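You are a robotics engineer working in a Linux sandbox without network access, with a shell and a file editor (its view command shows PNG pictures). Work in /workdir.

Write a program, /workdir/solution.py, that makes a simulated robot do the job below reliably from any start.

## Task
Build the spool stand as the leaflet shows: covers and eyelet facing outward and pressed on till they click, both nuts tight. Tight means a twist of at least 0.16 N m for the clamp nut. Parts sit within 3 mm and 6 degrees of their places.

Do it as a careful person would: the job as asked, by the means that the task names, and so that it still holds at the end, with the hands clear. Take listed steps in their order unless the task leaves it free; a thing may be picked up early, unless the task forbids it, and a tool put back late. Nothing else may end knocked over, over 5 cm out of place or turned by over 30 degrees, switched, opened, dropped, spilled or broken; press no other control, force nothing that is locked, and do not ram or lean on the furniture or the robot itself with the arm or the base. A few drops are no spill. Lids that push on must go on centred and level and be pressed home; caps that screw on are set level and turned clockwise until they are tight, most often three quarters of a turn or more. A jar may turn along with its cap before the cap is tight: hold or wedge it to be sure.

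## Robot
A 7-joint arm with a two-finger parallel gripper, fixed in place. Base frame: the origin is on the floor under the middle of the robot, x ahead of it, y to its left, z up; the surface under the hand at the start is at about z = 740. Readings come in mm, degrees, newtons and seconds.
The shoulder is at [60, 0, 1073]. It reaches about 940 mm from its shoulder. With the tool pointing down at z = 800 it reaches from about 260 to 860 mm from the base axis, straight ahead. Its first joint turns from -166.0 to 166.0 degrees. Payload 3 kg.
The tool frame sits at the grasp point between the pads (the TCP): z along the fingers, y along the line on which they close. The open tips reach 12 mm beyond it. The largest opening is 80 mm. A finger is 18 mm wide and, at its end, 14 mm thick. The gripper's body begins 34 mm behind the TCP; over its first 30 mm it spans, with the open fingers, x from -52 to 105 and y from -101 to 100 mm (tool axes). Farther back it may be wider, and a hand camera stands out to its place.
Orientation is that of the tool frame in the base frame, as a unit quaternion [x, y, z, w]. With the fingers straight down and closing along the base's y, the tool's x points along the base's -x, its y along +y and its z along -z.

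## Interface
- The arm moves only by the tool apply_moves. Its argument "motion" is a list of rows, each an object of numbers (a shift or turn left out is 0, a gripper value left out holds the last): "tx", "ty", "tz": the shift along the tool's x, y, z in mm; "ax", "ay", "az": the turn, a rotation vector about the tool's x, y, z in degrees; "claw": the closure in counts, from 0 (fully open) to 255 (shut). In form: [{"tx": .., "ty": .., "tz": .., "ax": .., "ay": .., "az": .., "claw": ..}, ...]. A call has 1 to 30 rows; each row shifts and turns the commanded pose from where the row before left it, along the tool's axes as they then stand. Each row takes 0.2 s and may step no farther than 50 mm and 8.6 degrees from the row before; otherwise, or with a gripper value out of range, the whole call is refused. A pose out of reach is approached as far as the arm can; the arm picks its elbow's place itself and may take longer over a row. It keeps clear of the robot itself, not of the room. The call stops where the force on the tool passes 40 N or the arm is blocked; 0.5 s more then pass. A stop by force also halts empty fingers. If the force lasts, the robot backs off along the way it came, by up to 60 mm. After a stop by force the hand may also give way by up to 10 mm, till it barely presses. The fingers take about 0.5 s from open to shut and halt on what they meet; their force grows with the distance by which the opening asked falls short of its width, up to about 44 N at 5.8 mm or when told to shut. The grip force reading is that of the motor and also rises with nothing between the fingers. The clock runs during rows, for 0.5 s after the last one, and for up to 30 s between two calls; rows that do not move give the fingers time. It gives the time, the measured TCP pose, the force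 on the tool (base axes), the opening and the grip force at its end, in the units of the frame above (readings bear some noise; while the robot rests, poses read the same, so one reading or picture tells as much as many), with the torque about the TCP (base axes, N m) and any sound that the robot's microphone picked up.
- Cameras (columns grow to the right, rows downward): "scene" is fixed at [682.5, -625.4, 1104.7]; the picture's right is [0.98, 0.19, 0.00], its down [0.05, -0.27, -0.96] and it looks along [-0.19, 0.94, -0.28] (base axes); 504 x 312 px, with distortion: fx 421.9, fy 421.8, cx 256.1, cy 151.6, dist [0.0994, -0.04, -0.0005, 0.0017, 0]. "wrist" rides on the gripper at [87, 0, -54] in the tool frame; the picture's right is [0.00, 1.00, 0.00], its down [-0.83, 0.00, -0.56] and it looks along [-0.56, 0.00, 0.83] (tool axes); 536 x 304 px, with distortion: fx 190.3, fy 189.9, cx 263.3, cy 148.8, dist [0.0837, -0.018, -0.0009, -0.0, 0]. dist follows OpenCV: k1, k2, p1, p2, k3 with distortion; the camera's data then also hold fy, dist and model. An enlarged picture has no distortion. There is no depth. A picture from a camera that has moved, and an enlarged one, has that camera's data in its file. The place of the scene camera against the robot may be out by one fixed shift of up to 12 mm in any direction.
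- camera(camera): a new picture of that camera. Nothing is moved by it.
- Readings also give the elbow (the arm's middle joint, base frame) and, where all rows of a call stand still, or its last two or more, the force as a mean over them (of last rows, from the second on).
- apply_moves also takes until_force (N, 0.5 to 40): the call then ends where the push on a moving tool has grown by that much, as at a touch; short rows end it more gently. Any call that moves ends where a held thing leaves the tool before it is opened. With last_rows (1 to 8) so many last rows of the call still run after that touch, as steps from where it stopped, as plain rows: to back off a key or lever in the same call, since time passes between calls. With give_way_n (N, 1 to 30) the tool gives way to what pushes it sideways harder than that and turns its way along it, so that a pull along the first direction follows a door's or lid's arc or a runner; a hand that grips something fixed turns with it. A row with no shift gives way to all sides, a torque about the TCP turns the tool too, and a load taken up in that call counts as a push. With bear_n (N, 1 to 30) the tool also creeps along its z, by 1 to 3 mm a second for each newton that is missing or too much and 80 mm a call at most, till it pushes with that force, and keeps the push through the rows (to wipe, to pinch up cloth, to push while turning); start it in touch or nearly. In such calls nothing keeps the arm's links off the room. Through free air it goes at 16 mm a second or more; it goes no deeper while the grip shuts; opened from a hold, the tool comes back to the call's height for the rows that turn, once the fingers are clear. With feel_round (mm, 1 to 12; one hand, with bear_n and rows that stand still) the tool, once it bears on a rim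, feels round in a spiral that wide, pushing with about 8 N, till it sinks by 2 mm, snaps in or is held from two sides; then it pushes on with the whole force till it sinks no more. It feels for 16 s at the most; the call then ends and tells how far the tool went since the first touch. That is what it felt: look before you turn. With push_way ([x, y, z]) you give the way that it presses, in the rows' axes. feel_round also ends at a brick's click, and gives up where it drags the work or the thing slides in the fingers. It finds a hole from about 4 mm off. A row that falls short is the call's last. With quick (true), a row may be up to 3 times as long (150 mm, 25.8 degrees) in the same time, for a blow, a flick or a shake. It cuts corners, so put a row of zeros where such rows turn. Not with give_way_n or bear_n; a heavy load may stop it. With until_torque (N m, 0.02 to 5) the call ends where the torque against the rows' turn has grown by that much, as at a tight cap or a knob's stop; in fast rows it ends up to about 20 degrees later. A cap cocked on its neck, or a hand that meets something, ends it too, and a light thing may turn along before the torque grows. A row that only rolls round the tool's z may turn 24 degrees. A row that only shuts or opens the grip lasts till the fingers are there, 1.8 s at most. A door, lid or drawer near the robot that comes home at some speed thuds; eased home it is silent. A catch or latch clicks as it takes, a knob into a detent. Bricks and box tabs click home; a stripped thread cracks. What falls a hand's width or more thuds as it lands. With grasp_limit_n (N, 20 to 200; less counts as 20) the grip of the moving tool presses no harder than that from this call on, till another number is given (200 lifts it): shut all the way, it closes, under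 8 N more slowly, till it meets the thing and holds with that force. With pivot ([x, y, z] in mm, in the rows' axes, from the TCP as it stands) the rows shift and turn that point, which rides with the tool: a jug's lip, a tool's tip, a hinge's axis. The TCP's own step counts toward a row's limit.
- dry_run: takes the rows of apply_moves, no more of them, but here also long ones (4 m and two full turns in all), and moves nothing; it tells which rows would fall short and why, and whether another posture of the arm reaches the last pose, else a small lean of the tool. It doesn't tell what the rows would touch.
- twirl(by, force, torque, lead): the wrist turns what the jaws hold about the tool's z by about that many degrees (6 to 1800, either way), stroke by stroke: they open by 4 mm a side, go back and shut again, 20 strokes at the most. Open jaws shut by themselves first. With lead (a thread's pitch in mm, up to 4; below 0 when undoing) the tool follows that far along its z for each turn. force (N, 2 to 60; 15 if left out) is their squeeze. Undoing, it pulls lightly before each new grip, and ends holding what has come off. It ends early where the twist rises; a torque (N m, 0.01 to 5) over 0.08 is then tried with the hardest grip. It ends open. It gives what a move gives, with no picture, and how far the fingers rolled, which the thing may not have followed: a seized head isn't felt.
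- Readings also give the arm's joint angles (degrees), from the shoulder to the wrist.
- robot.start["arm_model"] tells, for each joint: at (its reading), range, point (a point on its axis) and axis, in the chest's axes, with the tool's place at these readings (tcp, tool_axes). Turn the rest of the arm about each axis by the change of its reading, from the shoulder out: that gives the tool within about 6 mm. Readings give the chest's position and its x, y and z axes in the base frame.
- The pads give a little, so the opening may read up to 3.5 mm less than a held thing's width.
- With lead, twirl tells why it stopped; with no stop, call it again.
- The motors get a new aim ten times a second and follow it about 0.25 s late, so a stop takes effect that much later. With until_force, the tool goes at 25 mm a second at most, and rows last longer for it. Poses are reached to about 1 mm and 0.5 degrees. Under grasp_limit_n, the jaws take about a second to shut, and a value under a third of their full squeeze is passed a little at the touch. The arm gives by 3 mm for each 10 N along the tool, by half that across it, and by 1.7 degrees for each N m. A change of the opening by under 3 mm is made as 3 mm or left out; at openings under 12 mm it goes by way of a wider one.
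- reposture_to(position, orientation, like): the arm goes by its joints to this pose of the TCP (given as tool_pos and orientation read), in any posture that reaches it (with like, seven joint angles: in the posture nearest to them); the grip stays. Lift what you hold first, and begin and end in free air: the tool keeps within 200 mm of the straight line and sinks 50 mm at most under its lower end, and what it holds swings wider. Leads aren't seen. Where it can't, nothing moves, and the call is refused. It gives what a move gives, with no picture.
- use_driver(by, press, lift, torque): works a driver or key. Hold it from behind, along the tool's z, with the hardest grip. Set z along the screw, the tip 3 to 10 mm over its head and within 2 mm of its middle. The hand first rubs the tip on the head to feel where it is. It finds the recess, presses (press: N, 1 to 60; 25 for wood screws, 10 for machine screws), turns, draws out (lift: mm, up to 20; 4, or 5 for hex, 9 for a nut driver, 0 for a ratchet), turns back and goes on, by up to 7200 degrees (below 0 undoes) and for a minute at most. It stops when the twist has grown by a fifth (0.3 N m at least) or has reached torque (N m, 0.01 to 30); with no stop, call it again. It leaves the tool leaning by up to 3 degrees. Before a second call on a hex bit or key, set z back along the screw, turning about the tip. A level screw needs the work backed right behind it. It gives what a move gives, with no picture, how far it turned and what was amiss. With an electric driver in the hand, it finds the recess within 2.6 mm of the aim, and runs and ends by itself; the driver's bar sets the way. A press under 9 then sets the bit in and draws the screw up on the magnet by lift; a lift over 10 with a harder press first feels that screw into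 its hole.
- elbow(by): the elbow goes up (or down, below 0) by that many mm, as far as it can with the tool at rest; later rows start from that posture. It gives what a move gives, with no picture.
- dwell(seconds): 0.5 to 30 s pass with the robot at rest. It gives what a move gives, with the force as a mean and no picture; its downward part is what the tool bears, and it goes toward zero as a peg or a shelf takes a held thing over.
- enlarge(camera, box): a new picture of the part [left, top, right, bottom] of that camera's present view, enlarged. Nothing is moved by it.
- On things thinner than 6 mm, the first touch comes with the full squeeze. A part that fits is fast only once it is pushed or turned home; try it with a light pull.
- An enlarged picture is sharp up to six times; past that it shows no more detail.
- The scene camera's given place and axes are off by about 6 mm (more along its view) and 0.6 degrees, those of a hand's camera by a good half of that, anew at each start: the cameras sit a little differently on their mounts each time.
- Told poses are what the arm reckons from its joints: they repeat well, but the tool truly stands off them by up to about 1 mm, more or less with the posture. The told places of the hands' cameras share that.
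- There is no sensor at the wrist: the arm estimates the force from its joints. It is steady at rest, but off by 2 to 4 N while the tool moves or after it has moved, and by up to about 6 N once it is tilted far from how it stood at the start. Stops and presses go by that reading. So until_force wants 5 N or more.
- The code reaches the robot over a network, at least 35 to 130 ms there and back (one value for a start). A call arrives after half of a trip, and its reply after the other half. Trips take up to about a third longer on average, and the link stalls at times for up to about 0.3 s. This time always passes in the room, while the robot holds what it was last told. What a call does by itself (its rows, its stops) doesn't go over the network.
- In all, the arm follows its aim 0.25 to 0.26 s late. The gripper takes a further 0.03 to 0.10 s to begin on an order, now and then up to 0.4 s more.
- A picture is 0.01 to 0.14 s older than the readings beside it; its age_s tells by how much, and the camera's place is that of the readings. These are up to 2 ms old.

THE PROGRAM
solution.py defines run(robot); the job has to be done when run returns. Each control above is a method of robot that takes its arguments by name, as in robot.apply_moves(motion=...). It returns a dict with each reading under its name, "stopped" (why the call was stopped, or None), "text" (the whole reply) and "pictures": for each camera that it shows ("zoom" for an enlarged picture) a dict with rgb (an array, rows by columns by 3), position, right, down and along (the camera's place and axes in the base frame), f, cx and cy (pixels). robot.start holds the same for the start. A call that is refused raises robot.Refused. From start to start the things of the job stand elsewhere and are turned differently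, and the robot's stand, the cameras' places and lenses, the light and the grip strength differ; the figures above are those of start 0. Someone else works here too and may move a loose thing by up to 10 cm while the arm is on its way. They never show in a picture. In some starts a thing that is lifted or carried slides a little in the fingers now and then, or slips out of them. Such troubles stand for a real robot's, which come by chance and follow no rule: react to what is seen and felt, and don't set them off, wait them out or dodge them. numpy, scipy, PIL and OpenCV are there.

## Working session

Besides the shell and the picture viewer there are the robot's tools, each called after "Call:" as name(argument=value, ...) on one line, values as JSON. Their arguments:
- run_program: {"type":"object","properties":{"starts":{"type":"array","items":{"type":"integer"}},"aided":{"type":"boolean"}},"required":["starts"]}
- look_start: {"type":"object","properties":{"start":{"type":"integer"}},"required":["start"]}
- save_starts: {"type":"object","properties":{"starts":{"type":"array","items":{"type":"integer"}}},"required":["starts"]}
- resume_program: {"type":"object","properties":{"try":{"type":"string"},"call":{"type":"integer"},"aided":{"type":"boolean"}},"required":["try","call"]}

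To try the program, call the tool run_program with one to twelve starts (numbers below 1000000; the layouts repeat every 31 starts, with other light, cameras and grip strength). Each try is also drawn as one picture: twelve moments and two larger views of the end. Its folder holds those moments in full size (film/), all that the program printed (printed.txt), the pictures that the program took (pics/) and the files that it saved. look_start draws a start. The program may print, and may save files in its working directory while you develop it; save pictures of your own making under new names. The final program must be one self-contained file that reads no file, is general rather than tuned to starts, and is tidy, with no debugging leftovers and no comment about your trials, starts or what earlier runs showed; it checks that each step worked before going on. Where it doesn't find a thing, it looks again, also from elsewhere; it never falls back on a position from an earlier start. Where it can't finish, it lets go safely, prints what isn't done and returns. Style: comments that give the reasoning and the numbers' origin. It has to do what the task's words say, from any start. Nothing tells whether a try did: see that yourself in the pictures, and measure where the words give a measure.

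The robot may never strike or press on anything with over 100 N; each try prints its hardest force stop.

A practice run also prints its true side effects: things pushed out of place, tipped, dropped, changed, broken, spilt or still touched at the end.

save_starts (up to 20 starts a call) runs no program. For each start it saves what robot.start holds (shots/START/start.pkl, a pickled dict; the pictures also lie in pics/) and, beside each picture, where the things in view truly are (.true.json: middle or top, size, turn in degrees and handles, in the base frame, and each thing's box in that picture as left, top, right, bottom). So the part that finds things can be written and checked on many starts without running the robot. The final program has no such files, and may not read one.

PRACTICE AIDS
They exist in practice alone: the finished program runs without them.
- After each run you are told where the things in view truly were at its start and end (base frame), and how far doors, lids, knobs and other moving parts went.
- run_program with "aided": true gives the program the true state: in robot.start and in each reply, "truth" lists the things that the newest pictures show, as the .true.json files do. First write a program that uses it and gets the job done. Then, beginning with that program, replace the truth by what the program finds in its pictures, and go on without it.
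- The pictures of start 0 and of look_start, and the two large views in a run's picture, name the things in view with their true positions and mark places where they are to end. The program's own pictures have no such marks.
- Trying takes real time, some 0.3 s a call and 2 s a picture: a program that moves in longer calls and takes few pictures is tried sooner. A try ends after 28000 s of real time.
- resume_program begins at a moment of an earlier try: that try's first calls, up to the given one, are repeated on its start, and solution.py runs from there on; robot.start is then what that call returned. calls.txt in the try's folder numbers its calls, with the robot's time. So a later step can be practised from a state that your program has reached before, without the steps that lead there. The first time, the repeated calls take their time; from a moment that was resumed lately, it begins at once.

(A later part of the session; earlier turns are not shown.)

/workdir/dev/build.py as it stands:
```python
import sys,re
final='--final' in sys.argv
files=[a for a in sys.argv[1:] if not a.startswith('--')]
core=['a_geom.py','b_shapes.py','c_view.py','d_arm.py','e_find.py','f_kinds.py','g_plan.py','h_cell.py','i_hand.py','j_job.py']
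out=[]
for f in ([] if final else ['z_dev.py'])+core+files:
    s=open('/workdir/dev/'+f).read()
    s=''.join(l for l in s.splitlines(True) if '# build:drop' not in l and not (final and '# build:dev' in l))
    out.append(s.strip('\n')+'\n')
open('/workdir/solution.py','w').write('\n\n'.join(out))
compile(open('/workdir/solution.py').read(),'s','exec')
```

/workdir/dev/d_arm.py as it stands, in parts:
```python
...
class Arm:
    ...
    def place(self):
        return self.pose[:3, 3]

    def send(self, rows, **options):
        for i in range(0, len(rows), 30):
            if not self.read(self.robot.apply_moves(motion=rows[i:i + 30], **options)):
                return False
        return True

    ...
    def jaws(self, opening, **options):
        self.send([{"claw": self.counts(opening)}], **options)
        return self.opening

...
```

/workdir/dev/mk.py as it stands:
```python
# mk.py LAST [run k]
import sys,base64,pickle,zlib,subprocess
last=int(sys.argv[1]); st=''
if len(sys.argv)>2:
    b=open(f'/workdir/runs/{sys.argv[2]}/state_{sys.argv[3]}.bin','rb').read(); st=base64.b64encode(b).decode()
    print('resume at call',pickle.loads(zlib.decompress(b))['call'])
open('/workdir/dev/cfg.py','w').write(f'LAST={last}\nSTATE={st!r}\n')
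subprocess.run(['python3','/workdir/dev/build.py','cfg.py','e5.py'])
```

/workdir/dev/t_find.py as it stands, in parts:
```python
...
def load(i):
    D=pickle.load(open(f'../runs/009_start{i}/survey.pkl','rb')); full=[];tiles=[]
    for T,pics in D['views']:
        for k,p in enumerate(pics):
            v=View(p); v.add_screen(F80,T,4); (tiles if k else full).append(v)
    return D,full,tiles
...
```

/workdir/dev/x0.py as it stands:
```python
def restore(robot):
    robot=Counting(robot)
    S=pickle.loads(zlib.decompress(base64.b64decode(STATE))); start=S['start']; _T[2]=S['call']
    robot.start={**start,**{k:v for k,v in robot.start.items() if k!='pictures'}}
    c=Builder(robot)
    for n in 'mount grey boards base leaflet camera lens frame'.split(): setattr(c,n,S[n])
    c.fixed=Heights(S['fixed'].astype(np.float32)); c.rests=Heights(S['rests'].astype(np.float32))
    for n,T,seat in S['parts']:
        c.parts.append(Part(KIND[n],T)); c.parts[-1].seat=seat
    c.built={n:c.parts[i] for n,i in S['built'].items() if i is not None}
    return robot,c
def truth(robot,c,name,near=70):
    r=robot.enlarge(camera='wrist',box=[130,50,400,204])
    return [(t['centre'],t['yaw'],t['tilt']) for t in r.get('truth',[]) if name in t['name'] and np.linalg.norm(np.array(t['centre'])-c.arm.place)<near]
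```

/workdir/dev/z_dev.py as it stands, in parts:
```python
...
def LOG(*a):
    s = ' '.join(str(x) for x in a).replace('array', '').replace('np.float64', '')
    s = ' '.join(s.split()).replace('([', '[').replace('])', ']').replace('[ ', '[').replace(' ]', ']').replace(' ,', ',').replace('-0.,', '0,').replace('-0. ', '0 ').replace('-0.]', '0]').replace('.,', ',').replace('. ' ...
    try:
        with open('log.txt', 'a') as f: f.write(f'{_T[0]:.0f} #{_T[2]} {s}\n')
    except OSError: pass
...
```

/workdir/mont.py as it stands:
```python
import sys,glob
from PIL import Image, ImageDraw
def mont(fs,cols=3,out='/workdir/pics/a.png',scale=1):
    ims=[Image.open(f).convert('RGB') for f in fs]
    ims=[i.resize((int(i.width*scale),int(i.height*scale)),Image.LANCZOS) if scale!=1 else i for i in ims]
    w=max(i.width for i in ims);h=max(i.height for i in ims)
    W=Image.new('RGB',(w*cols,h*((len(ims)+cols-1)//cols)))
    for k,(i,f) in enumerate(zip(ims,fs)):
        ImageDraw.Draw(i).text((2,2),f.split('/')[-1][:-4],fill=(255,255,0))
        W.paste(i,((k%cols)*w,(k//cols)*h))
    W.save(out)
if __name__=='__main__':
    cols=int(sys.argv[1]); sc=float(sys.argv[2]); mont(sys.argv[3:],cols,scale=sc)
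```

Call:
resume_program(try="025_start0", call=961, aided=true)

```text
start 0: the program ran to its end; ended at 1819 s after 23 calls; force stops 0; side effects: none; picture: runs/026_start0/film.png
truly, at the start (base frame, mm): spool stand base middle [524.0, 289.0, 767.0], turned -55.0 degrees; roller rail middle [425.0, 604.0, 756.0], turned 61.0 degrees; roller bearing middle [363.0, 364.0, 755.0], turned -46.0 degrees; roller bearing middle [325.0, 404.0, 755.0], turned -46.0 degrees; roller rail middle [833.0, 216.0, 754.0], turned -130.0 degrees; roller bearing middle [598.0, 108.0, 755.0], turned -38.0 degrees; roller bearing middle [642.0, 74.0, 755.0], turned -38.0 degrees; clamp bar middle [631.0, 3.0, 758.0], turned -38.0 degrees; filament guide middle [251.0, 391.0, 753.0], turned 44.0 degrees; rail cover middle [351.0, 477.0, 760.0], turned -46.0 degrees; clamp nut middle [429.0, 408.0, 754.0], turned -157.0 degrees; rail cover middle [712.0, 108.0, 760.0], turned -38.0 degrees; clamp nut middle [770.0, 17.0, 754.0], turned 28.0 degrees; guide eyelet middle [283.0, 343.0, 756.0], turned 71.0 degrees; stand clamp board middle [700.0, 92.0, 748.0], turned -38.0 degrees
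truly, at the end (base frame, mm): spool stand base middle [522.0, 290.0, 767.0], turned -54.0 degrees; roller rail middle [504.0, 315.0, 772.0], turned -144.0 degrees; roller bearing middle [506.0, 238.0, 782.0], turned 36.0 degrees; roller rail middle [540.0, 264.0, 772.0], turned 36.0 degrees; roller bearing middle [575.0, 287.0, 782.0], turned -55.0 degrees; roller bearing middle [537.0, 341.0, 782.0], turned 36.0 degrees; clamp bar middle [521.0, 289.0, 778.0], turned -55.0 degrees; filament guide middle [455.0, 242.0, 777.0], turned -55.0 degrees; rail cover middle [498.0, 322.0, 778.0], turned -144.0 degrees; clamp nut middle [561.0, 234.0, 789.0], turned 27.0 degrees; rail cover middle [545.0, 257.0, 778.0], turned 36.0 degrees; clamp nut middle [482.0, 345.0, 789.0], turned 41.0 degrees; guide eyelet middle [450.0, 239.0, 793.0], turned 125.0 degrees; stand rail board middle [337.0, 463.0, 748.0], turned -46.0 degrees; stand clamp board middle [700.0, 92.0, 748.0], turned -38.0 degrees; spool stand leaflet middle [720.0, 512.0, 873.0], turned -41.0 degrees
```

```bash
cd /workdir; cat runs/026_start0/log.txt | cut -c1-1500; python3 mont.py 2 1 runs/026_start0/ov*; cd dev; cat > x3.py <<'EOF'
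def run(robot):
    robot,c=restore(robot); arm=c.arm
    def tr():
        r=robot.enlarge(camera='wrist',box=[130,50,400,204])
        return [(t['centre'],t['yaw'],t['tilt']) for t in r.get('truth',[]) if ('nut' in t['name'] and np.linalg.norm(np.array(t['centre'])-arm.place)<40) or 'base' in t['name']]
    def st(tag): LOG(tag,arm.place,arm.opening,arm.force,arm.torque,arm.joints,tr())
    st('start'); z0=arm.place[2]
    for k in range(9):
        arm.jaws(30); arm.send([{'tz':0}]*3); st('open')
        back=arm.joints[6]+185; n=int(np.ceil(back/23))
        arm.send([{'az':-back/n}]*n+[{'tz':0}]*2); st('wound')
        arm.jaws(0); arm.send([{'tz':0}]*3); st('shut')
        for j in range(9):
            ok=arm.send([{'az':10,'tz':10/360}]*3+[{'tz':0}]*3)
            LOG('  ',arm.place,arm.force,arm.torque[2],arm.joints[6],tr()[-1:] )
            if arm.torque[2]>0.55 or 'crack' in str(arm.reply.get('heard')): break
        else: continue
        break
    arm.jaws(30); arm.send([{'tz':0}]*3); st('open')
EOF
python3 mk.py 13 022_start0 9; python3 build.py cfg.py x0.py x3.py
```

```text
1798 #858 ! None {'3.32 times; it has an f cx and cy of its own': ''} [-0.3 0.5 -0.2]
1804 #863 28 27.9 0.2 [-0.5 -0.2 0.7] [[455.0 242.0 777.0] -54.0 90) [448.0 237.0 793.0] 125.0 90)]
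1805 #865 25 25.2 0.0 [-0.5 -0.2 0.7] [[455.0 242.0 777.0] -54.0 90) [448.0 237.0 793.0] 125.0 90)]
1806 #867 22 22.1 0.0 [-0.5 -0.2 0.7] [[455.0 242.0 777.0] -54.0 90) [449.0 238.0 793.0] 125.0 90)]
1807 #869 19 20.4 6.1 [-1.6 -1.1 0.9] [[455.0 242.0 777.0] -55.0 89) [450.0 238.0 793.0] 125.0 90)]
1808 #870 ! None {'heard': 'snap'} [-1.1 -0.6 0.8]
1808 #871 16 19.0 11.7 [-1.1 -0.6 0.8] [[455.0 242.0 777.0] -55.0 90) [450.0 239.0 793.0] 125.0 90)]
1814 #873 0 19.0 44.6 [-3 -1.7 1.2] [[455.0 242.0 777.0] -55.0 90) [450.0 239.0 793.0] 125.0 90)]
1815 #875 [[455.0 242.0 777.0] -55.0 90) [450.0 239.0 793.0] 125.0 90)]
1816 #877 [[455.0 242.0 777.0] -55.0 90) [450.0 239.0 793.0] 125.0 90)]
1819 #880 side [[455.0 242.0 777.0] -55.0 90) [450.0 239.0 793.0] 125.0 90)]
1819 #881 [{'name': 'spool stand base' 'centre': [522.0 290.0 767.0] 'size': [170.0 200.0 54.0] 'yaw': -54.0 'tilt': 0 'foot_top_z': [740.0 794.0]} {'name': 'roller rail' 'centre': [504.0 315.0 772.0] 'size': [114.0 48.0 18.0] 'yaw': -144.0 'tilt': 91 'foot_top_z': [748.0 796.0]} {'name': 'roller bearing' 'centre': [506.0 238.0 782.0] 'size': [22.0 22.0 7.0] 'yaw': 36.0 'tilt': 91 'foot_top_z': [770.0 793.0]} {'name': 'roller bearing' 'centre': [469.0 292.0 782.0] 'size': [22.0 22.0 7.0] 'yaw': 36.0 'tilt': 91 'foot_top_z': [766.0 797.0]} {'name': 'roller rail' 'centre': [540.0 264.0 772.0] 'size': [114.0 48.0 18.0] 'yaw': 36.0 'tilt': 91 'foot_top_z': [748.0 796.0]} {'name': 'roller bearing' 'centre': [575.0 287.0 782.0] 'size': [22.0 22.0 7.0] 'yaw': -55.0 'tilt': 91 'foot_top_z': [770.0 793.0]} {'name': 'roller bearing' 'centre': [537.0 341.0 782.0] 'size': [22.0 22.0 7.0] 'yaw': 36.0 'tilt': 91 'foot_top_z': [770.0 793.0]} {'name': 'clamp bar' 'centre': [521.0 289.0 778.0] 'size': [158.0 16.0 8.0] 'yaw': -55.0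 'tilt': 0 'foot_top_z': [774.0 782.0]} {'name': 'filament guide' 'centre': [455.0 242.0 777.0] 'size': [24.0 57.0 10.0] 'yaw': -55.0 'tilt': 90 'foot_top_z': [748.0 805.0]} {'name': 'rail cover' 'centre': [498.0 322.0 778.0] 'size': [114.0 36.0 8.0] 'yaw': -144.0 'tilt': 91 'foot_top_z': [760.0 796.0]} {'name': 'clamp nut' 'centre': [561.0 234.0 789.0] 'size': [24.0 24.0 13.0] 'yaw': 27.0 'tilt': 0 'foot_top_z': [782.0 795.0]} {'name': 'rail cover' 'centre': [545.0 
resume at call 694
```

Call:
resume_program(try="022_start0", call=733, aided=true)

```text
start 0: the program ran to its end; ended at 1320 s after 238 calls; force stops 0; side effects: none; picture: runs/027_start0/film.png
truly, at the start (base frame, mm): spool stand base middle [524.0, 289.0, 767.0], turned -55.0 degrees; roller rail middle [425.0, 604.0, 756.0], turned 61.0 degrees; roller bearing middle [363.0, 364.0, 755.0], turned -46.0 degrees; roller bearing middle [325.0, 404.0, 755.0], turned -46.0 degrees; roller rail middle [833.0, 216.0, 754.0], turned -130.0 degrees; roller bearing middle [598.0, 108.0, 755.0], turned -38.0 degrees; roller bearing middle [642.0, 74.0, 755.0], turned -38.0 degrees; clamp bar middle [631.0, 3.0, 758.0], turned -38.0 degrees; filament guide middle [251.0, 391.0, 753.0], turned 44.0 degrees; rail cover middle [351.0, 477.0, 760.0], turned -46.0 degrees; clamp nut middle [429.0, 408.0, 754.0], turned -157.0 degrees; rail cover middle [712.0, 108.0, 760.0], turned -38.0 degrees; clamp nut middle [770.0, 17.0, 754.0], turned 28.0 degrees; guide eyelet middle [283.0, 343.0, 756.0], turned 71.0 degrees; stand clamp board middle [700.0, 92.0, 748.0], turned -38.0 degrees
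truly, at the end (base frame, mm): spool stand base middle [523.0, 289.0, 767.0], turned -56.0 degrees; roller rail middle [506.0, 314.0, 772.0], turned -146.0 degrees; roller bearing middle [506.0, 239.0, 782.0], turned 34.0 degrees; roller rail middle [541.0, 263.0, 772.0], turned 34.0 degrees; roller bearing middle [575.0, 286.0, 782.0], turned -56.0 degrees; roller bearing middle [540.0, 339.0, 782.0], turned 34.0 degrees; clamp bar middle [523.0, 289.0, 778.0], turned -55.0 degrees; filament guide middle [251.0, 391.0, 753.0], turned 44.0 degrees; rail cover middle [501.0, 322.0, 778.0], turned -146.0 degrees; clamp nut middle [562.0, 233.0, 789.0], turned 8.0 degrees; rail cover middle [546.0, 256.0, 778.0], turned 34.0 degrees; clamp nut middle [770.0, 18.0, 754.0], turned 28.0 degrees; guide eyelet middle [283.0, 343.0, 756.0], turned 71.0 degrees; stand clamp board middle [700.0, 92.0, 748.0], turned -38.0 degrees; spool stand leaflet middle [720.0, 512.0, 873.0], turned -41.0 degrees; stand rail board middle [337.0, 463.0, 748.0], turned -46.0 degrees
```

```bash
cd /workdir; cat runs/027_start0/log.txt | cut -c1-220
```

```text
1079 #694 ! None {'4.31 times; it has an f cx and cy of its own': ''} [1.0 -0.8 4.6]
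1079 #695 start [562.7 233.5 803.6] 22.4 [1 -0.8 4.6] [0.04 0 0.09] [-33.9 50.5 58.3 120.6 -62.5 47.8 -135.7] [[524.0 289.0 767.0] -55.0 0) [563.0 234.0 795.0] 34.0 0)]
1082 #698 open [562.7 233.5 803.6] 30.6 [-0.7 -0.6 0.3] [0.03 -0.03 0.11] [-33.9 50.5 58.3 120.6 -62.4 47.8 -135.7] [[524.0 289.0 767.0] -55.0 0) [563.0 234.0 795.0] 34.0 0)]
1084 #700 wound [561.6 232.9 801] 30.6 [-0.5 -0.4 -1] [0.02 -0.11 0.06] [-37.2 55.5 62.3 120.3 -68 51.9 -183] [[524.0 289.0 767.0] -55.0 0) [563.0 234.0 795.0] 34.0 0)]
1086 #703 shut [562.1 232.5 801.1] 23.1 [1.7 -1.8 -0.9] [-0.07 -0.14 0.07] [-37.2 55.4 62.2 120.3 -68 51.9 -183] [[524.0 289.0 767.0] -55.0 0) [562.0 234.0 795.0] 34.0 0)]
1088 #705 [561.6 232.9 801] [-0.9 0.1 -0.7] -0.02 -154.1 [[562.0 234.0 794.0] 4.0 0)]
1090 #707 [561.2 233.4 801] [-4.8 0.2 0.3] 0.0 -125.4 [[562.0 234.0 794.0] -26.0 0)]
1092 #709 [561.2 234.2 800.8] [0.1 3 -0.6] 0.05 -97.5 [[562.0 234.0 794.0] -56.0 0)]
1094 #711 [561.7 234.7 800.7] [0.7 4.5 -0.4] -0.02 -69.8 [[562.0 234.0 794.0] -86.0 0)]
1096 #713 [562 234 800.7] [1.9 4.5 -0.6] 0.02 -42.1 [[562.0 233.0 794.0] -117.0 0)]
1098 #715 [562.5 233.6 800.7] [2.4 2.6 -0.8] 0.08 -15.6 [[562.0 233.0 794.0] -147.0 0)]
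1100 #717 [563.2 233.2 800.7] [1.8 2 0] 0.0 11.6 [[562.0 233.0 794.0] -177.0 0)]
1101 #719 [563.5 232.7 800.7] [3.4 2.8 -0.6] 0.0 37.9 [[562.0 233.0 794.0] 152.0 0)]
1103 #721 [563.4 232.1 800.3] [2.5 -0.6 -1.2] 0.07 63.7 [[562.0 233.0 794.0] 122.0 0)]
1106 #724 open [562.3 232.9 801.5] 29.9 [-0.3 -0.6 -1.8] [0.08 -0.06 -0.09] [-2 30.8 25 124.6 -26.1 29.6 63.3] [[523.0 289.0 767.0] -56.0 0) [562.0 233.0 794.0] 122.0 0)]
1109 #726 wound [562.2 232.9 801.2] 29.9 [-0.3 -0.4 -1.4] [0 0.01 -0.01] [-35.9 53.7 60.8 120.1 -65.6 50.7 -162.1] [[523.0 289.0 767.0] -56.0 0) [562.0 233.0 794.0] 122.0 0)]
1112 #729 shut [562.4 232.9 801.2] 22.4 [1.7 -0.2 -1.4] [0.01 0.02 0] [-35.9 53.6 60.7 120.4 -66 50.2 -161.8] [[523.0 289.0 767.0] -56.0 0) [562.0 233.0 794.0] 122.0 0)]
1114 #731 [562.6 232.7 801.1] [-0.3 -0.1 -1.2] 0.06 -133.8 [[562.0 233.0 794.0] 93.0 0)]
1116 #733 [562.6 232.4 801.1] [0 -2.4 -0.8] 0.1 -105.0 [[562.0 233.0 794.0] 62.0 0)]
1118 #735 [562.5 232.2 801.1] [0.3 -2.4 0.3] 0.13 -77.4 [[562.0 233.0 794.0] 32.0 0)]
1119 #737 [562.3 232.1 801] [-0.2 -2.5 -0.4] -0.03 -49.5 [[562.0 233.0 793.0] 2.0 0)]
1121 #739 [562 232.1 801] [-0.3 -4.1 -0.6] -0.02 -22.6 [[562.0 233.0 793.0] -28.0 0)]
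1123 #741 [561.9 232.1 800.7] [0.8 -4.1 0.1] -0.01 4.6 [[562.0 233.0 793.0] -58.0 0)]
1126 #743 [561.8 232.4 800.6] [1.1 -0.7 -0.4] 0.07 30.3 [[562.0 233.0 793.0] -87.0 0)]
1129 #745 [561.8 232.6 800.6] [-1.4 -1.1 -1.5] 0.03 57.2 [[562.0 233.0 793.0] -117.0 0)]
1130 #747 [561.7 232.9 800.8] [-1.4 -0.7 -1.4] 0.12 83.3 [[562.0 233.0 793.0] -148.0 0)]
1134 #750 open [561.7 232.8 801] 30.6 [-1.6 0.2 0.1] [-0.03 -0.17 0.09] [1.2 30.1 22 124.8 -22.9 29.1 83.2] [[523.0 289.0 767.0] -56.0 0) [562.0 233.0 793.0] -148.0 0)]
1137 #752 wound [561.7 233.1 801.2] 30.6 [-0.1 -1.1 -0.5] [0.06 -0.14 0.15] [-35.9 53.5 60.7 120.4 -66.1 50.4 -159.8] [[523.0 289.0 767.0] -56.0 0) [562.0 233.0 793.0] -148.0 0)]
1140 #755 shut [561.9 232.9 801.2] 22.4 [0.7 -2.3 -0.5] [0.07 -0.23 0.11] [-35.9 53.5 60.7 120.4 -66.1 50.4 -159.8] [[523.0 289.0 767.0] -56.0 0) [562.0 233.0 793.0] -148.0 0)]
1141 #757 [562 232.7 801.1] [-1 0.1 -1.1] -0.05 -131.8 [[562.0 233.0 793.0] -178.0 0)]
1143 #759 [562.1 232.6 801] [-0.1 -0.6 -0.7] 0.06 -103.5 [[562.0 233.0 793.0] 152.0 0)]
1145 #761 [562.1 232.5 801] [-0.2 -0.3 -0.1] 0.01 -75.5 [[562.0 233.0 793.0] 122.0 0)]
1147 #763 [562 232.4 800.9] [-0.1 -0.8 -1.1] -0.03 -48.3 [[562.0 233.0 793.0] 92.0 0)]
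1149 #765 [561.9 232.4 800.8] [-0.6 -1.4 -0.7] 0.03 -21.3 [[562.0 233.0 793.0] 62.0 0)]
1151 #767 [561.8 232.5 800.8] [0.2 0.2 -0.3] 0.02 6.0 [[562.0 233.0 793.0] 32.0 0)]
1153 #769 [561.9 232.6 800.9] [-0.8 0.1 -0.9] -0.01 32.1 [[562.0 233.0 792.0] 2.0 0)]
1155 #771 [561.9 232.7 800.8] [-2.4 0.3 -0.2] 0.03 58.9 [[562.0 233.0 792.0] -28.0 0)]
1157 #773 [562 232.9 800.8] [-0.1 -0.4 0.2] 0.14 84.9 [[562.0 233.0 792.0] -58.0 0)]
1159 #776 open [561.9 232.4 800.8] 30.6 [0.1 -0.1 -0.3] [0.04 0.01 0.13] [1.4 30.1 21.8 124.9 -22.9 28.9 84.8] [[523.0 289.0 767.0] -56.0 0) [562.0 233.0 792.0] -58.0 0)]
1163 #778 wound [561.9 233 801.4] 30.6 [-0.4 0 -1.7] [-0.02 -0.13 -0.09] [-36 53.8 60.9 120.3 -66.1 50.7 -159.9] [[523.0 289.0 767.0] -56.0 0) [562.0 233.0 792.0] -58.0 0)]
1165 #781 shut [562.1 232.9 801.4] 22.4 [0.9 -1.1 -1.7] [-0.04 -0.05 -0.03] [-36 53.8 60.9 120.3 -66 50.7 -159.9] [[523.0 289.0 767.0] -56.0 0) [562.0 233.0 792.0] -58.0 0)]
1167 #783 [562.2 232.7 801.3] [-1.1 0.3 -0.7] 0.04 -131.7 [[562.0 233.0 792.0] -88.0 0)]
1169 #785 [562.3 232.5 801.2] [-1.3 0.3 -0.6] -0.03 -103.0 [[562.0 233.0 792.0] -118.0 0)]
1171 #787 [562.2 232.4 801.2] [1.1 0.4 -0.6] 0.03 -75.3 [[562.0 233.0 792.0] -148.0 0)]
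1173 #789 [562.1 232.3 801.1] [-0.9 -2.2 -0.9] 0.02 -47.6 [[562.0 233.0 792.0] -178.0 0)]
1174 #791 [562 232.4 801] [-0.6 -2 -1.4] 0.04 -20.3 [[562.0 233.0 792.0] 152.0 0)]
1176 #793 [561.8 232.4 801] [0.2 -0.9 -0.3] 0.05 6.2 [[562.0 233.0 792.0] 122.0 0)]
1178 #795 [561.8 232.6 800.9] [-0.4 -0.6 -1] -0.06 33.0 [[562.0 233.0 792.0] 92.0 0)]
1180 #797 [561.8 232.8 800.8] [-0.4 0.3 -0.1] 0.03 58.9 [[562.0 233.0 792.0] 62.0 0)]
1182 #799 [561.9 232.9 800.8] [0.5 -0.4 0.3] 0.02 85.6 [[562.0 233.0 792.0] 32.0 0)]
1184 #802 open [561.9 232.9 800.8] 30.6 [0.4 -0.9 0.3] [0.1 -0.05 0.04] [0.6 30.3 22.6 124.8 -23.5 29 85.6] [[523.0 289.0 767.0] -56.0 0) [562.0 233.0 792.0] 32.0 0)]
1188 #804 wound [561.9 232.7 801] 30.6 [-1.2 -0.1 -0.2] [0.01 -0.14 0.06] [-36.2 54 61 120.4 -66.5 50.6 -160.2] [[523.0 289.0 767.0] -56.0 0) [562.0 233.0 792.0] 32.0 0)]
1190 #807 shut [561.9 232.6 801] 22.4 [-1 -0.3 -0.2] [0 -0.12 0.07] [-36.2 53.9 61 120.4 -66.5 50.6 -160.2] [[523.0 289.0 767.0] -56.0 0) [562.0 233.0 792.0] 32.0 0)]
1192 #809 [561.9 232.6 801] [-0.8 -0.2 -1] -0.01 -131.5 [[562.0 233.0 791.0] 2.0 0)]
1194 #811 [562 232.6 800.9] [-0.7 0.6 -0.5] 0.09 -103.6 [[562.0 233.0 791.0] -28.0 0)]
1196 #813 [562 232.6 800.8] [0 -0.3 -0.2] 0.09 -75.4 [[562.0 233.0 791.0] -58.0 0)]
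1198 #815 [562 232.6 800.8] [-0.7 0.5 -0.8] 0.01 -48.1 [[562.0 233.0 791.0] -88.0 0)]
1201 #817 [562 232.6 800.7] [-0.5 -0.4 -2.1] 0.01 -20.5 [[562.0 233.0 791.0] -118.0 0)]
1203 #819 [562 232.7 800.7] [0 -0.4 -4.4] 0.01 6.0 [[562.0 233.0 791.0] -148.0 0)]
1204 #821 [562.1 232.7 800.6] [0.2 -1.2 -4.6] 0.09 32.9 [[562.0 233.0 791.0] -178.0 0)]
1207 #823 [562.1 232.7 800.6] [-0.1 0.4 -4.1] 0.08 58.9 [[562.0 233.0 791.0] 152.0 0)]
1209 #825 [562.1 232.8 800.6] [-1.5 1.3 -3.3] 0.04 84.6 [[562.0 233.0 791.0] 122.0 0)]
1212 #828 open [562.1 232.6 801.6] 30.6 [-1 0 0] [0.01 -0.21 0.08] [0.8 30.1 22.4 124.8 -23 29.2 84.5] [[523.0 289.0 767.0] -56.0 0) [562.0 233.0 791.0] 122.0 0)]
1216 #830 wound [562.1 232.6 801.1] 30.6 [-0.4 -0.4 -1] [0 -0.08 0.02] [-36.4 54.2 61.2 120.3 -66.7 50.9 -159.8] [[523.0 289.0 767.0] -56.0 0) [562.0 233.0 791.0] 122.0 0)]
1218 #833 shut [562 232.6 801.1] 22.4 [-0.9 0.1 -0.9] [0.01 -0.07 0.05] [-36.4 54.2 61.2 120.3 -66.7 50.9 -159.7] [[523.0 289.0 767.0] -56.0 0) [562.0 233.0 791.0] 122.0 0)]
1220 #835 [562.1 232.6 801] [-0.4 0.4 -0.2] 0.05 -131.3 [[562.0 233.0 791.0] 92.0 0)]
1222 #837 [562.1 232.5 801] [-1.3 -1.1 -1.3] 0.14 -102.7 [[562.0 233.0 791.0] 61.0 0)]
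1224 #839 [562.1 232.5 800.9] [-1.1 0.1 0.3] 0.08 -74.7 [[562.0 233.0 791.0] 31.0 0)]
1226 #841 [562.1 232.5 800.8] [-0.1 0.2 0.2] 0.05 -47.3 [[562.0 233.0 790.0] 1.0 0)]
1228 #843 [562 232.5 800.8] [0 0.2 -2.6] 0.07 -20.1 [[562.0 233.0 790.0] -29.0 0)]
1230 #845 [562 232.5 800.7] [-0.4 -0.3 -3.4] 0.04 7.1 [[562.0 233.0 790.0] -59.0 0)]
1232 #847 [562 232.6 800.6] [0.3 -1 -3] 0.13 33.1 [[562.0 233.0 790.0] -88.0 0)]
1234 #849 [562 232.7 800.6] [0.4 0.4 -4.1] 0.08 59.9 [[562.0 233.0 790.0] -118.0 0)]
1237 #851 [561.9 232.9 800.3] [0 0.5 -3] 0.05 85.9 [[562.0 233.0 790.0] -149.0 0)]
1240 #854 open [561.9 232.7 801.4] 30.6 [0 -0.1 0.3] [-0.04 -0.08 0.02] [-0.1 30.3 23.2 124.8 -24.1 29.2 85.8] [[523.0 289.0 767.0] -56.0 0) [562.0 233.0 790.0] -149.0 0)]
1244 #856 wound [561.6 233 801.5] 30.6 [0.2 0.3 0.2] [-0.11 -0.03 0.09] [-36.5 54.4 61.5 120.4 -67 51.1 -160.4] [[523.0 289.0 767.0] -56.0 0) [562.0 233.0 790.0] -149.0 0)]
1246 #859 shut [561.8 232.7 801.5] 22.4 [1.1 -0.7 0.1] [-0.13 0.02 0.08] [-36.6 54.4 61.5 120.4 -67 51.1 -160.3] [[523.0 289.0 767.0] -56.0 0) [562.0 233.0 790.0] -148.0 0)]
1248 #861 [561.9 232.6 801.4] [-0.9 0.5 0.3] 0.1 -131.6 [[562.0 233.0 790.0] -178.0 0)]
1250 #863 [562 232.5 801.4] [-0.1 -0.2 -1.4] 0.01 -103.5 [[562.0 233.0 790.0] 151.0 0)]
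1252 #865 [561.9 232.4 801.3] [-1.1 0.6 -0.1] 0.0 -75.4 [[562.0 233.0 790.0] 122.0 0)]
1254 #867 [561.9 232.4 801.2] [0 -0.2 -0.4] 0.1 -48.2 [[562.0 233.0 790.0] 92.0 0)]
1256 #869 [561.8 232.4 801.2] [-0.6 -1.3 -1.2] 0.0 -20.4 [[562.0 233.0 790.0] 62.0 0)]
1258 #871 [561.8 232.5 801.1] [0.5 -0.2 -1.2] 0.08 6.0 [[562.0 233.0 790.0] 32.0 0)]
1260 #873 [561.8 232.6 801] [-0.8 0.2 -0.7] 0.01 33.0 [[562.0 233.0 789.0] 2.0 0)]
1262 #875 [561.8 232.6 801] [-2 0.5 -0.3] 0.1 59.0 [[562.0 233.0 789.0] -28.0 0)]
1263 #877 [561.8 232.7 800.9] [-1.4 1.6 -0.3] 0.09 85.7 [[562.0 233.0 789.0] -58.0 0)]
1266 #880 open [561.9 232.7 801.7] 30.6 [-1.7 1.4 -0.6] [-0.26 -0.31 0.08] [-1 30.5 24.1 124.8 -24.9 29.3 85.6] [[523.0 289.0 767.0] -56.0 0) [562.0 233.0 789.0] -58.0 0)]
1269 #882 wound [561.6 232.8 801.1] 30.6 [-0.2 0.3 -2.3] [-0.05 -0.05 0.07] [-36.8 54.9 61.8 120.3 -67.3 51.5 -160.9] [[523.0 289.0 767.0] -56.0 0) [562.0 233.0 789.0] -58.0 0)]
1272 #885 shut [561.7 232.7 801.1] 22.4 [-0.1 0 -2.3] [-0.05 -0.05 0.08] [-36.8 54.9 61.8 120.3 -67.3 51.5 -160.8] [[523.0 289.0 767.0] -56.0 0) [562.0 233.0 789.0] -58.0 0)]
1274 #887 [561.8 232.6 801.1] [-1.3 -0.8 0.4] 0.01 -132.5 [[562.0 233.0 789.0] -88.0 0)]
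1276 #889 [561.8 232.5 801] [-0.6 0.1 0.1] -0.06 -103.8 [[562.0 233.0 789.0] -118.0 0)]
1277 #891 [561.8 232.4 800.9] [-0.5 0.1 -0.4] -0.1 -76.1 [[562.0 233.0 789.0] -148.0 0)]
1279 #893 [561.8 232.4 800.9] [-0.9 1 -0.2] 0.02 -47.9 [[562.0 233.0 789.0] -178.0 0)]
1282 #895 [561.7 232.4 800.8] [-0.3 -0.9 -1] 0.02 -21.3 [[562.0 233.0 789.0] 152.0 0)]
1285 #897 [561.7 232.5 800.8] [0.8 0.2 -1.5] 0.16 6.3 [[562.0 233.0 789.0] 122.0 0)]
1287 #899 [561.7 232.6 800.7] [-0.1 0.1 -4.3] 0.08 32.4 [[562.0 233.0 789.0] 92.0 0)]
1289 #901 [561.7 232.6 800.7] [0.6 0 -2.1] 0.05 59.1 [[562.0 233.0 789.0] 62.0 0)]
1290 #903 [561.7 232.6 800.7] [-0.5 1.1 -2.3] 0.11 85.0 [[562.0 233.0 789.0] 32.0 0)]
1294 #906 open [562 232.9 801.2] 30.6 [-1.7 0.3 -1] [0.02 -0.2 0.05] [-1 30.6 24.1 124.6 -25.1 29.5 84.9] [[523.0 289.0 767.0] -56.0 0) [562.0 233.0 789.0] 32.0 0)]
1297 #908 wound [561.7 232.5 801.3] 30.6 [-1.1 -1.2 -0.4] [0.14 -0.2 0.11] [-36.9 55.2 62 120.2 -67.2 51.9 -161] [[523.0 289.0 767.0] -56.0 0) [562.0 233.0 789.0] 32.0 0)]
1300 #911 shut [561.7 232.6 801.6] 22.1 [-1.7 -1.7 1.1] [0.17 -0.29 0.16] [-37 55.1 62 120.2 -67.2 51.9 -160.9] [[523.0 289.0 767.0] -56.0 0) [562.0 233.0 789.0] 32.0 0)]
1301 #913 [562.2 232.5 801.9] [-1.5 -0.9 1.4] 0.36 -132.9 [[562.0 233.0 789.0] 12.0 0)]
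1303 #915 [562.7 232.3 801.8] [-0.2 -4.1 0.6] 0.33 -104.0 [[562.0 233.0 789.0] 12.0 0)]
1305 #917 [561.3 233.1 801.8] [-0.9 -2.3 1.7] 0.31 -76.4 [[562.0 233.0 789.0] 11.0 0)]
1307 #919 [561.7 233.4 801.9] [-2.7 0.1 0.8] 0.25 -48.3 [[562.0 233.0 789.0] 11.0 0)]
1309 #921 [562 233.6 801.9] [-2.2 1.7 3.6] 0.43 -20.8 [[562.0 233.0 789.0] 10.0 0)]
1311 #923 [561.9 232.6 801.8] [0.1 -0.5 3.3] 0.29 5.6 [[562.0 233.0 789.0] 10.0 0)]
1313 #925 [562 232.6 801.8] [-0.6 0.1 2.9] 0.25 33.0 [[562.0 233.0 789.0] 9.0 0)]
1315 #927 [561.5 232.6 801.9] [-0.8 -0.5 3.6] 0.25 58.7 [[562.0 233.0 789.0] 9.0 0)]
1317 #929 [561.4 232.9 801.8] [-1.9 -1.8 5.3] 0.31 86.0 [[562.0 233.0 789.0] 8.0 0)]
1320 #932 open [562.1 232.9 801.4] 30.3 [0.3 -0.6 -0.5] [0.11 -0.05 -0.01] [-2.2 30.9 25.3 124.5 -26.9 29.8 86.5] [[523.0 289.0 767.0] -56.0 0) [562.0 233.0 789.0] 8.0 0)]
```

View /workdir/pics/a.png

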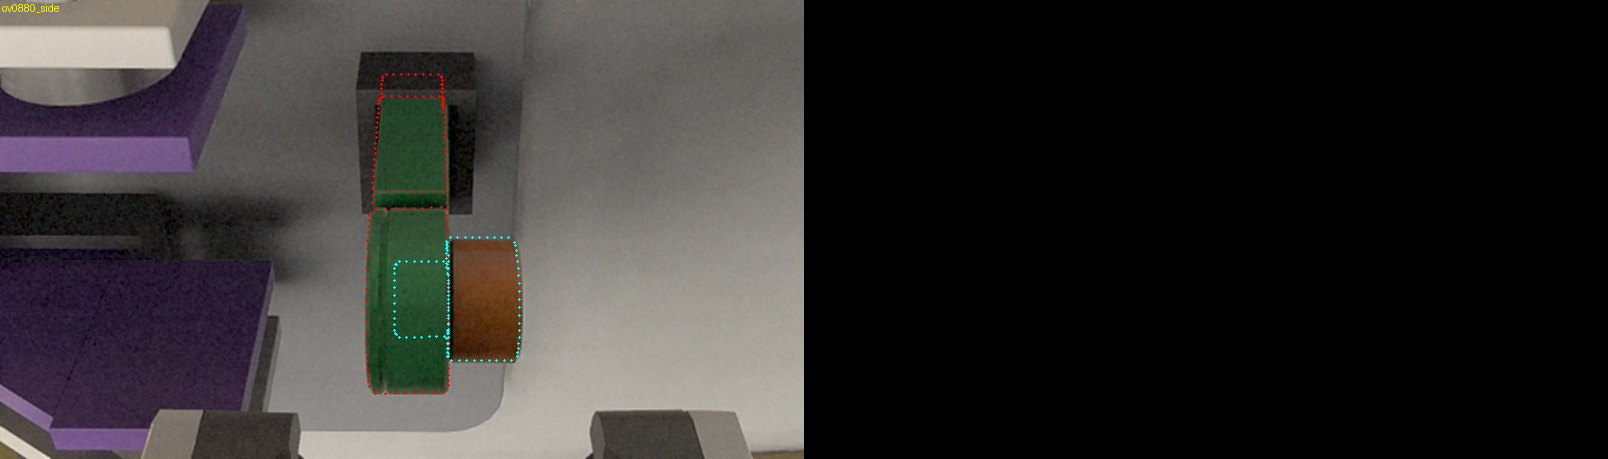

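```bash
cd /workdir/dev; mkdir -p bak1; cp [a-j]_*.py bak1/; python3 - <<'EOF'
import json,glob,numpy as np
for s in range(20):
    try:
        T=json.load(open(f'/workdir/shots/{s}/pics/000_scene.true.json'))+json.load(open(f'/workdir/shots/{s}/pics/000_wrist.true.json'))
    except Exception as e:
        print(s,e); continue
    d={t['name']:t for t in T}
    b=d.get('spool stand base'); l=d.get('spool stand leaflet')
    print(s,b and (b['centre'],b['yaw']),l and (l['centre'],l['yaw']),[ (n[6:10],d[n]['centre'][:2],d[n]['yaw']) for n in d if 'board' in n])
EOF
```

```text
0 unsupported operand type(s) for +: 'dict' and 'dict'
1 unsupported operand type(s) for +: 'dict' and 'dict'
2 unsupported operand type(s) for +: 'dict' and 'dict'
3 unsupported operand type(s) for +: 'dict' and 'dict'
4 unsupported operand type(s) for +: 'dict' and 'dict'
5 unsupported operand type(s) for +: 'dict' and 'dict'
6 unsupported operand type(s) for +: 'dict' and 'dict'
7 unsupported operand type(s) for +: 'dict' and 'dict'
8 unsupported operand type(s) for +: 'dict' and 'dict'
9 unsupported operand type(s) for +: 'dict' and 'dict'
10 unsupported operand type(s) for +: 'dict' and 'dict'
11 unsupported operand type(s) for +: 'dict' and 'dict'
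12 unsupported operand type(s) for +: 'dict' and 'dict'
13 unsupported operand type(s) for +: 'dict' and 'dict'
14 unsupported operand type(s) for +: 'dict' and 'dict'
15 unsupported operand type(s) for +: 'dict' and 'dict'
16 unsupported operand type(s) for +: 'dict' and 'dict'
17 unsupported operand type(s) for +: 'dict' and 'dict'
18 unsupported operand type(s) for +: 'dict' and 'dict'
19 unsupported operand type(s) for +: 'dict' and 'dict'
```

```bash
cd /workdir/dev; python3 - <<'EOF'
import json,glob,numpy as np
for s in range(20):
    T=sum((json.load(open(f))['things'] for f in glob.glob(f'/workdir/shots/{s}/pics/*.true.json')),[])
    d={t['name']:t for t in T}
    b=d.get('spool stand base'); l=d.get('spool stand leaflet')
    print(s,b and (b['centre'][:2],b['yaw']),l and (l['centre'][:2],l['yaw']),[ (n[6:10],d[n]['centre'][:2],d[n]['yaw']) for n in d if 'board' in n])
EOF
```

```text
0 ([524.0, 289.0], -55.0) None [('clam', [700.0, 92.0], -38.0)]
1 ([532.0, 293.0], 54.0) None [('rail', [326.0, 466.0], -45.0)]
2 ([548.0, 478.0], -39.0) None [('clam', [734.0, 280.0], -58.0), ('rail', [368.0, 643.0], -46.0)]
3 ([539.0, 340.0], 131.0) None [('clam', [696.0, 126.0], -45.0)]
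4 ([562.0, 380.0], -36.0) None [('rail', [372.0, 564.0], -48.0)]
5 ([569.0, 380.0], -43.0) None []
6 ([633.0, 393.0], -131.0) None [('rail', [428.0, 559.0], -44.0)]
7 ([503.0, 353.0], -38.0) None [('clam', [698.0, 144.0], -36.0)]
8 ([475.0, 293.0], 127.0) None [('rail', [285.0, 502.0], -49.0)]
9 ([615.0, 302.0], -30.0) None [('rail', [409.0, 473.0], -42.0)]
10 ([574.0, 336.0], -129.0) None [('rail', [331.0, 465.0], -45.0)]
11 ([549.0, 438.0], -37.0) None [('clam', [701.0, 212.0], -41.0)]
12 ([573.0, 331.0], -41.0) None [('rail', [355.0, 489.0], -51.0)]
13 ([596.0, 391.0], -46.0) None []
14 ([578.0, 468.0], -52.0) None [('clam', [723.0, 240.0], -46.0)]
15 ([569.0, 315.0], 134.0) None [('clam', [768.0, 133.0], -41.0)]
16 ([435.0, 471.0], 53.0) None [('clam', [592.0, 227.0], -45.0)]
17 ([547.0, 373.0], -35.0) None [('rail', [355.0, 564.0], -45.0)]
18 ([526.0, 421.0], 122.0) None [('clam', [662.0, 172.0], -51.0)]
19 ([637.0, 464.0], 45.0) None [('rail', [375.0, 598.0], -35.0)]
```

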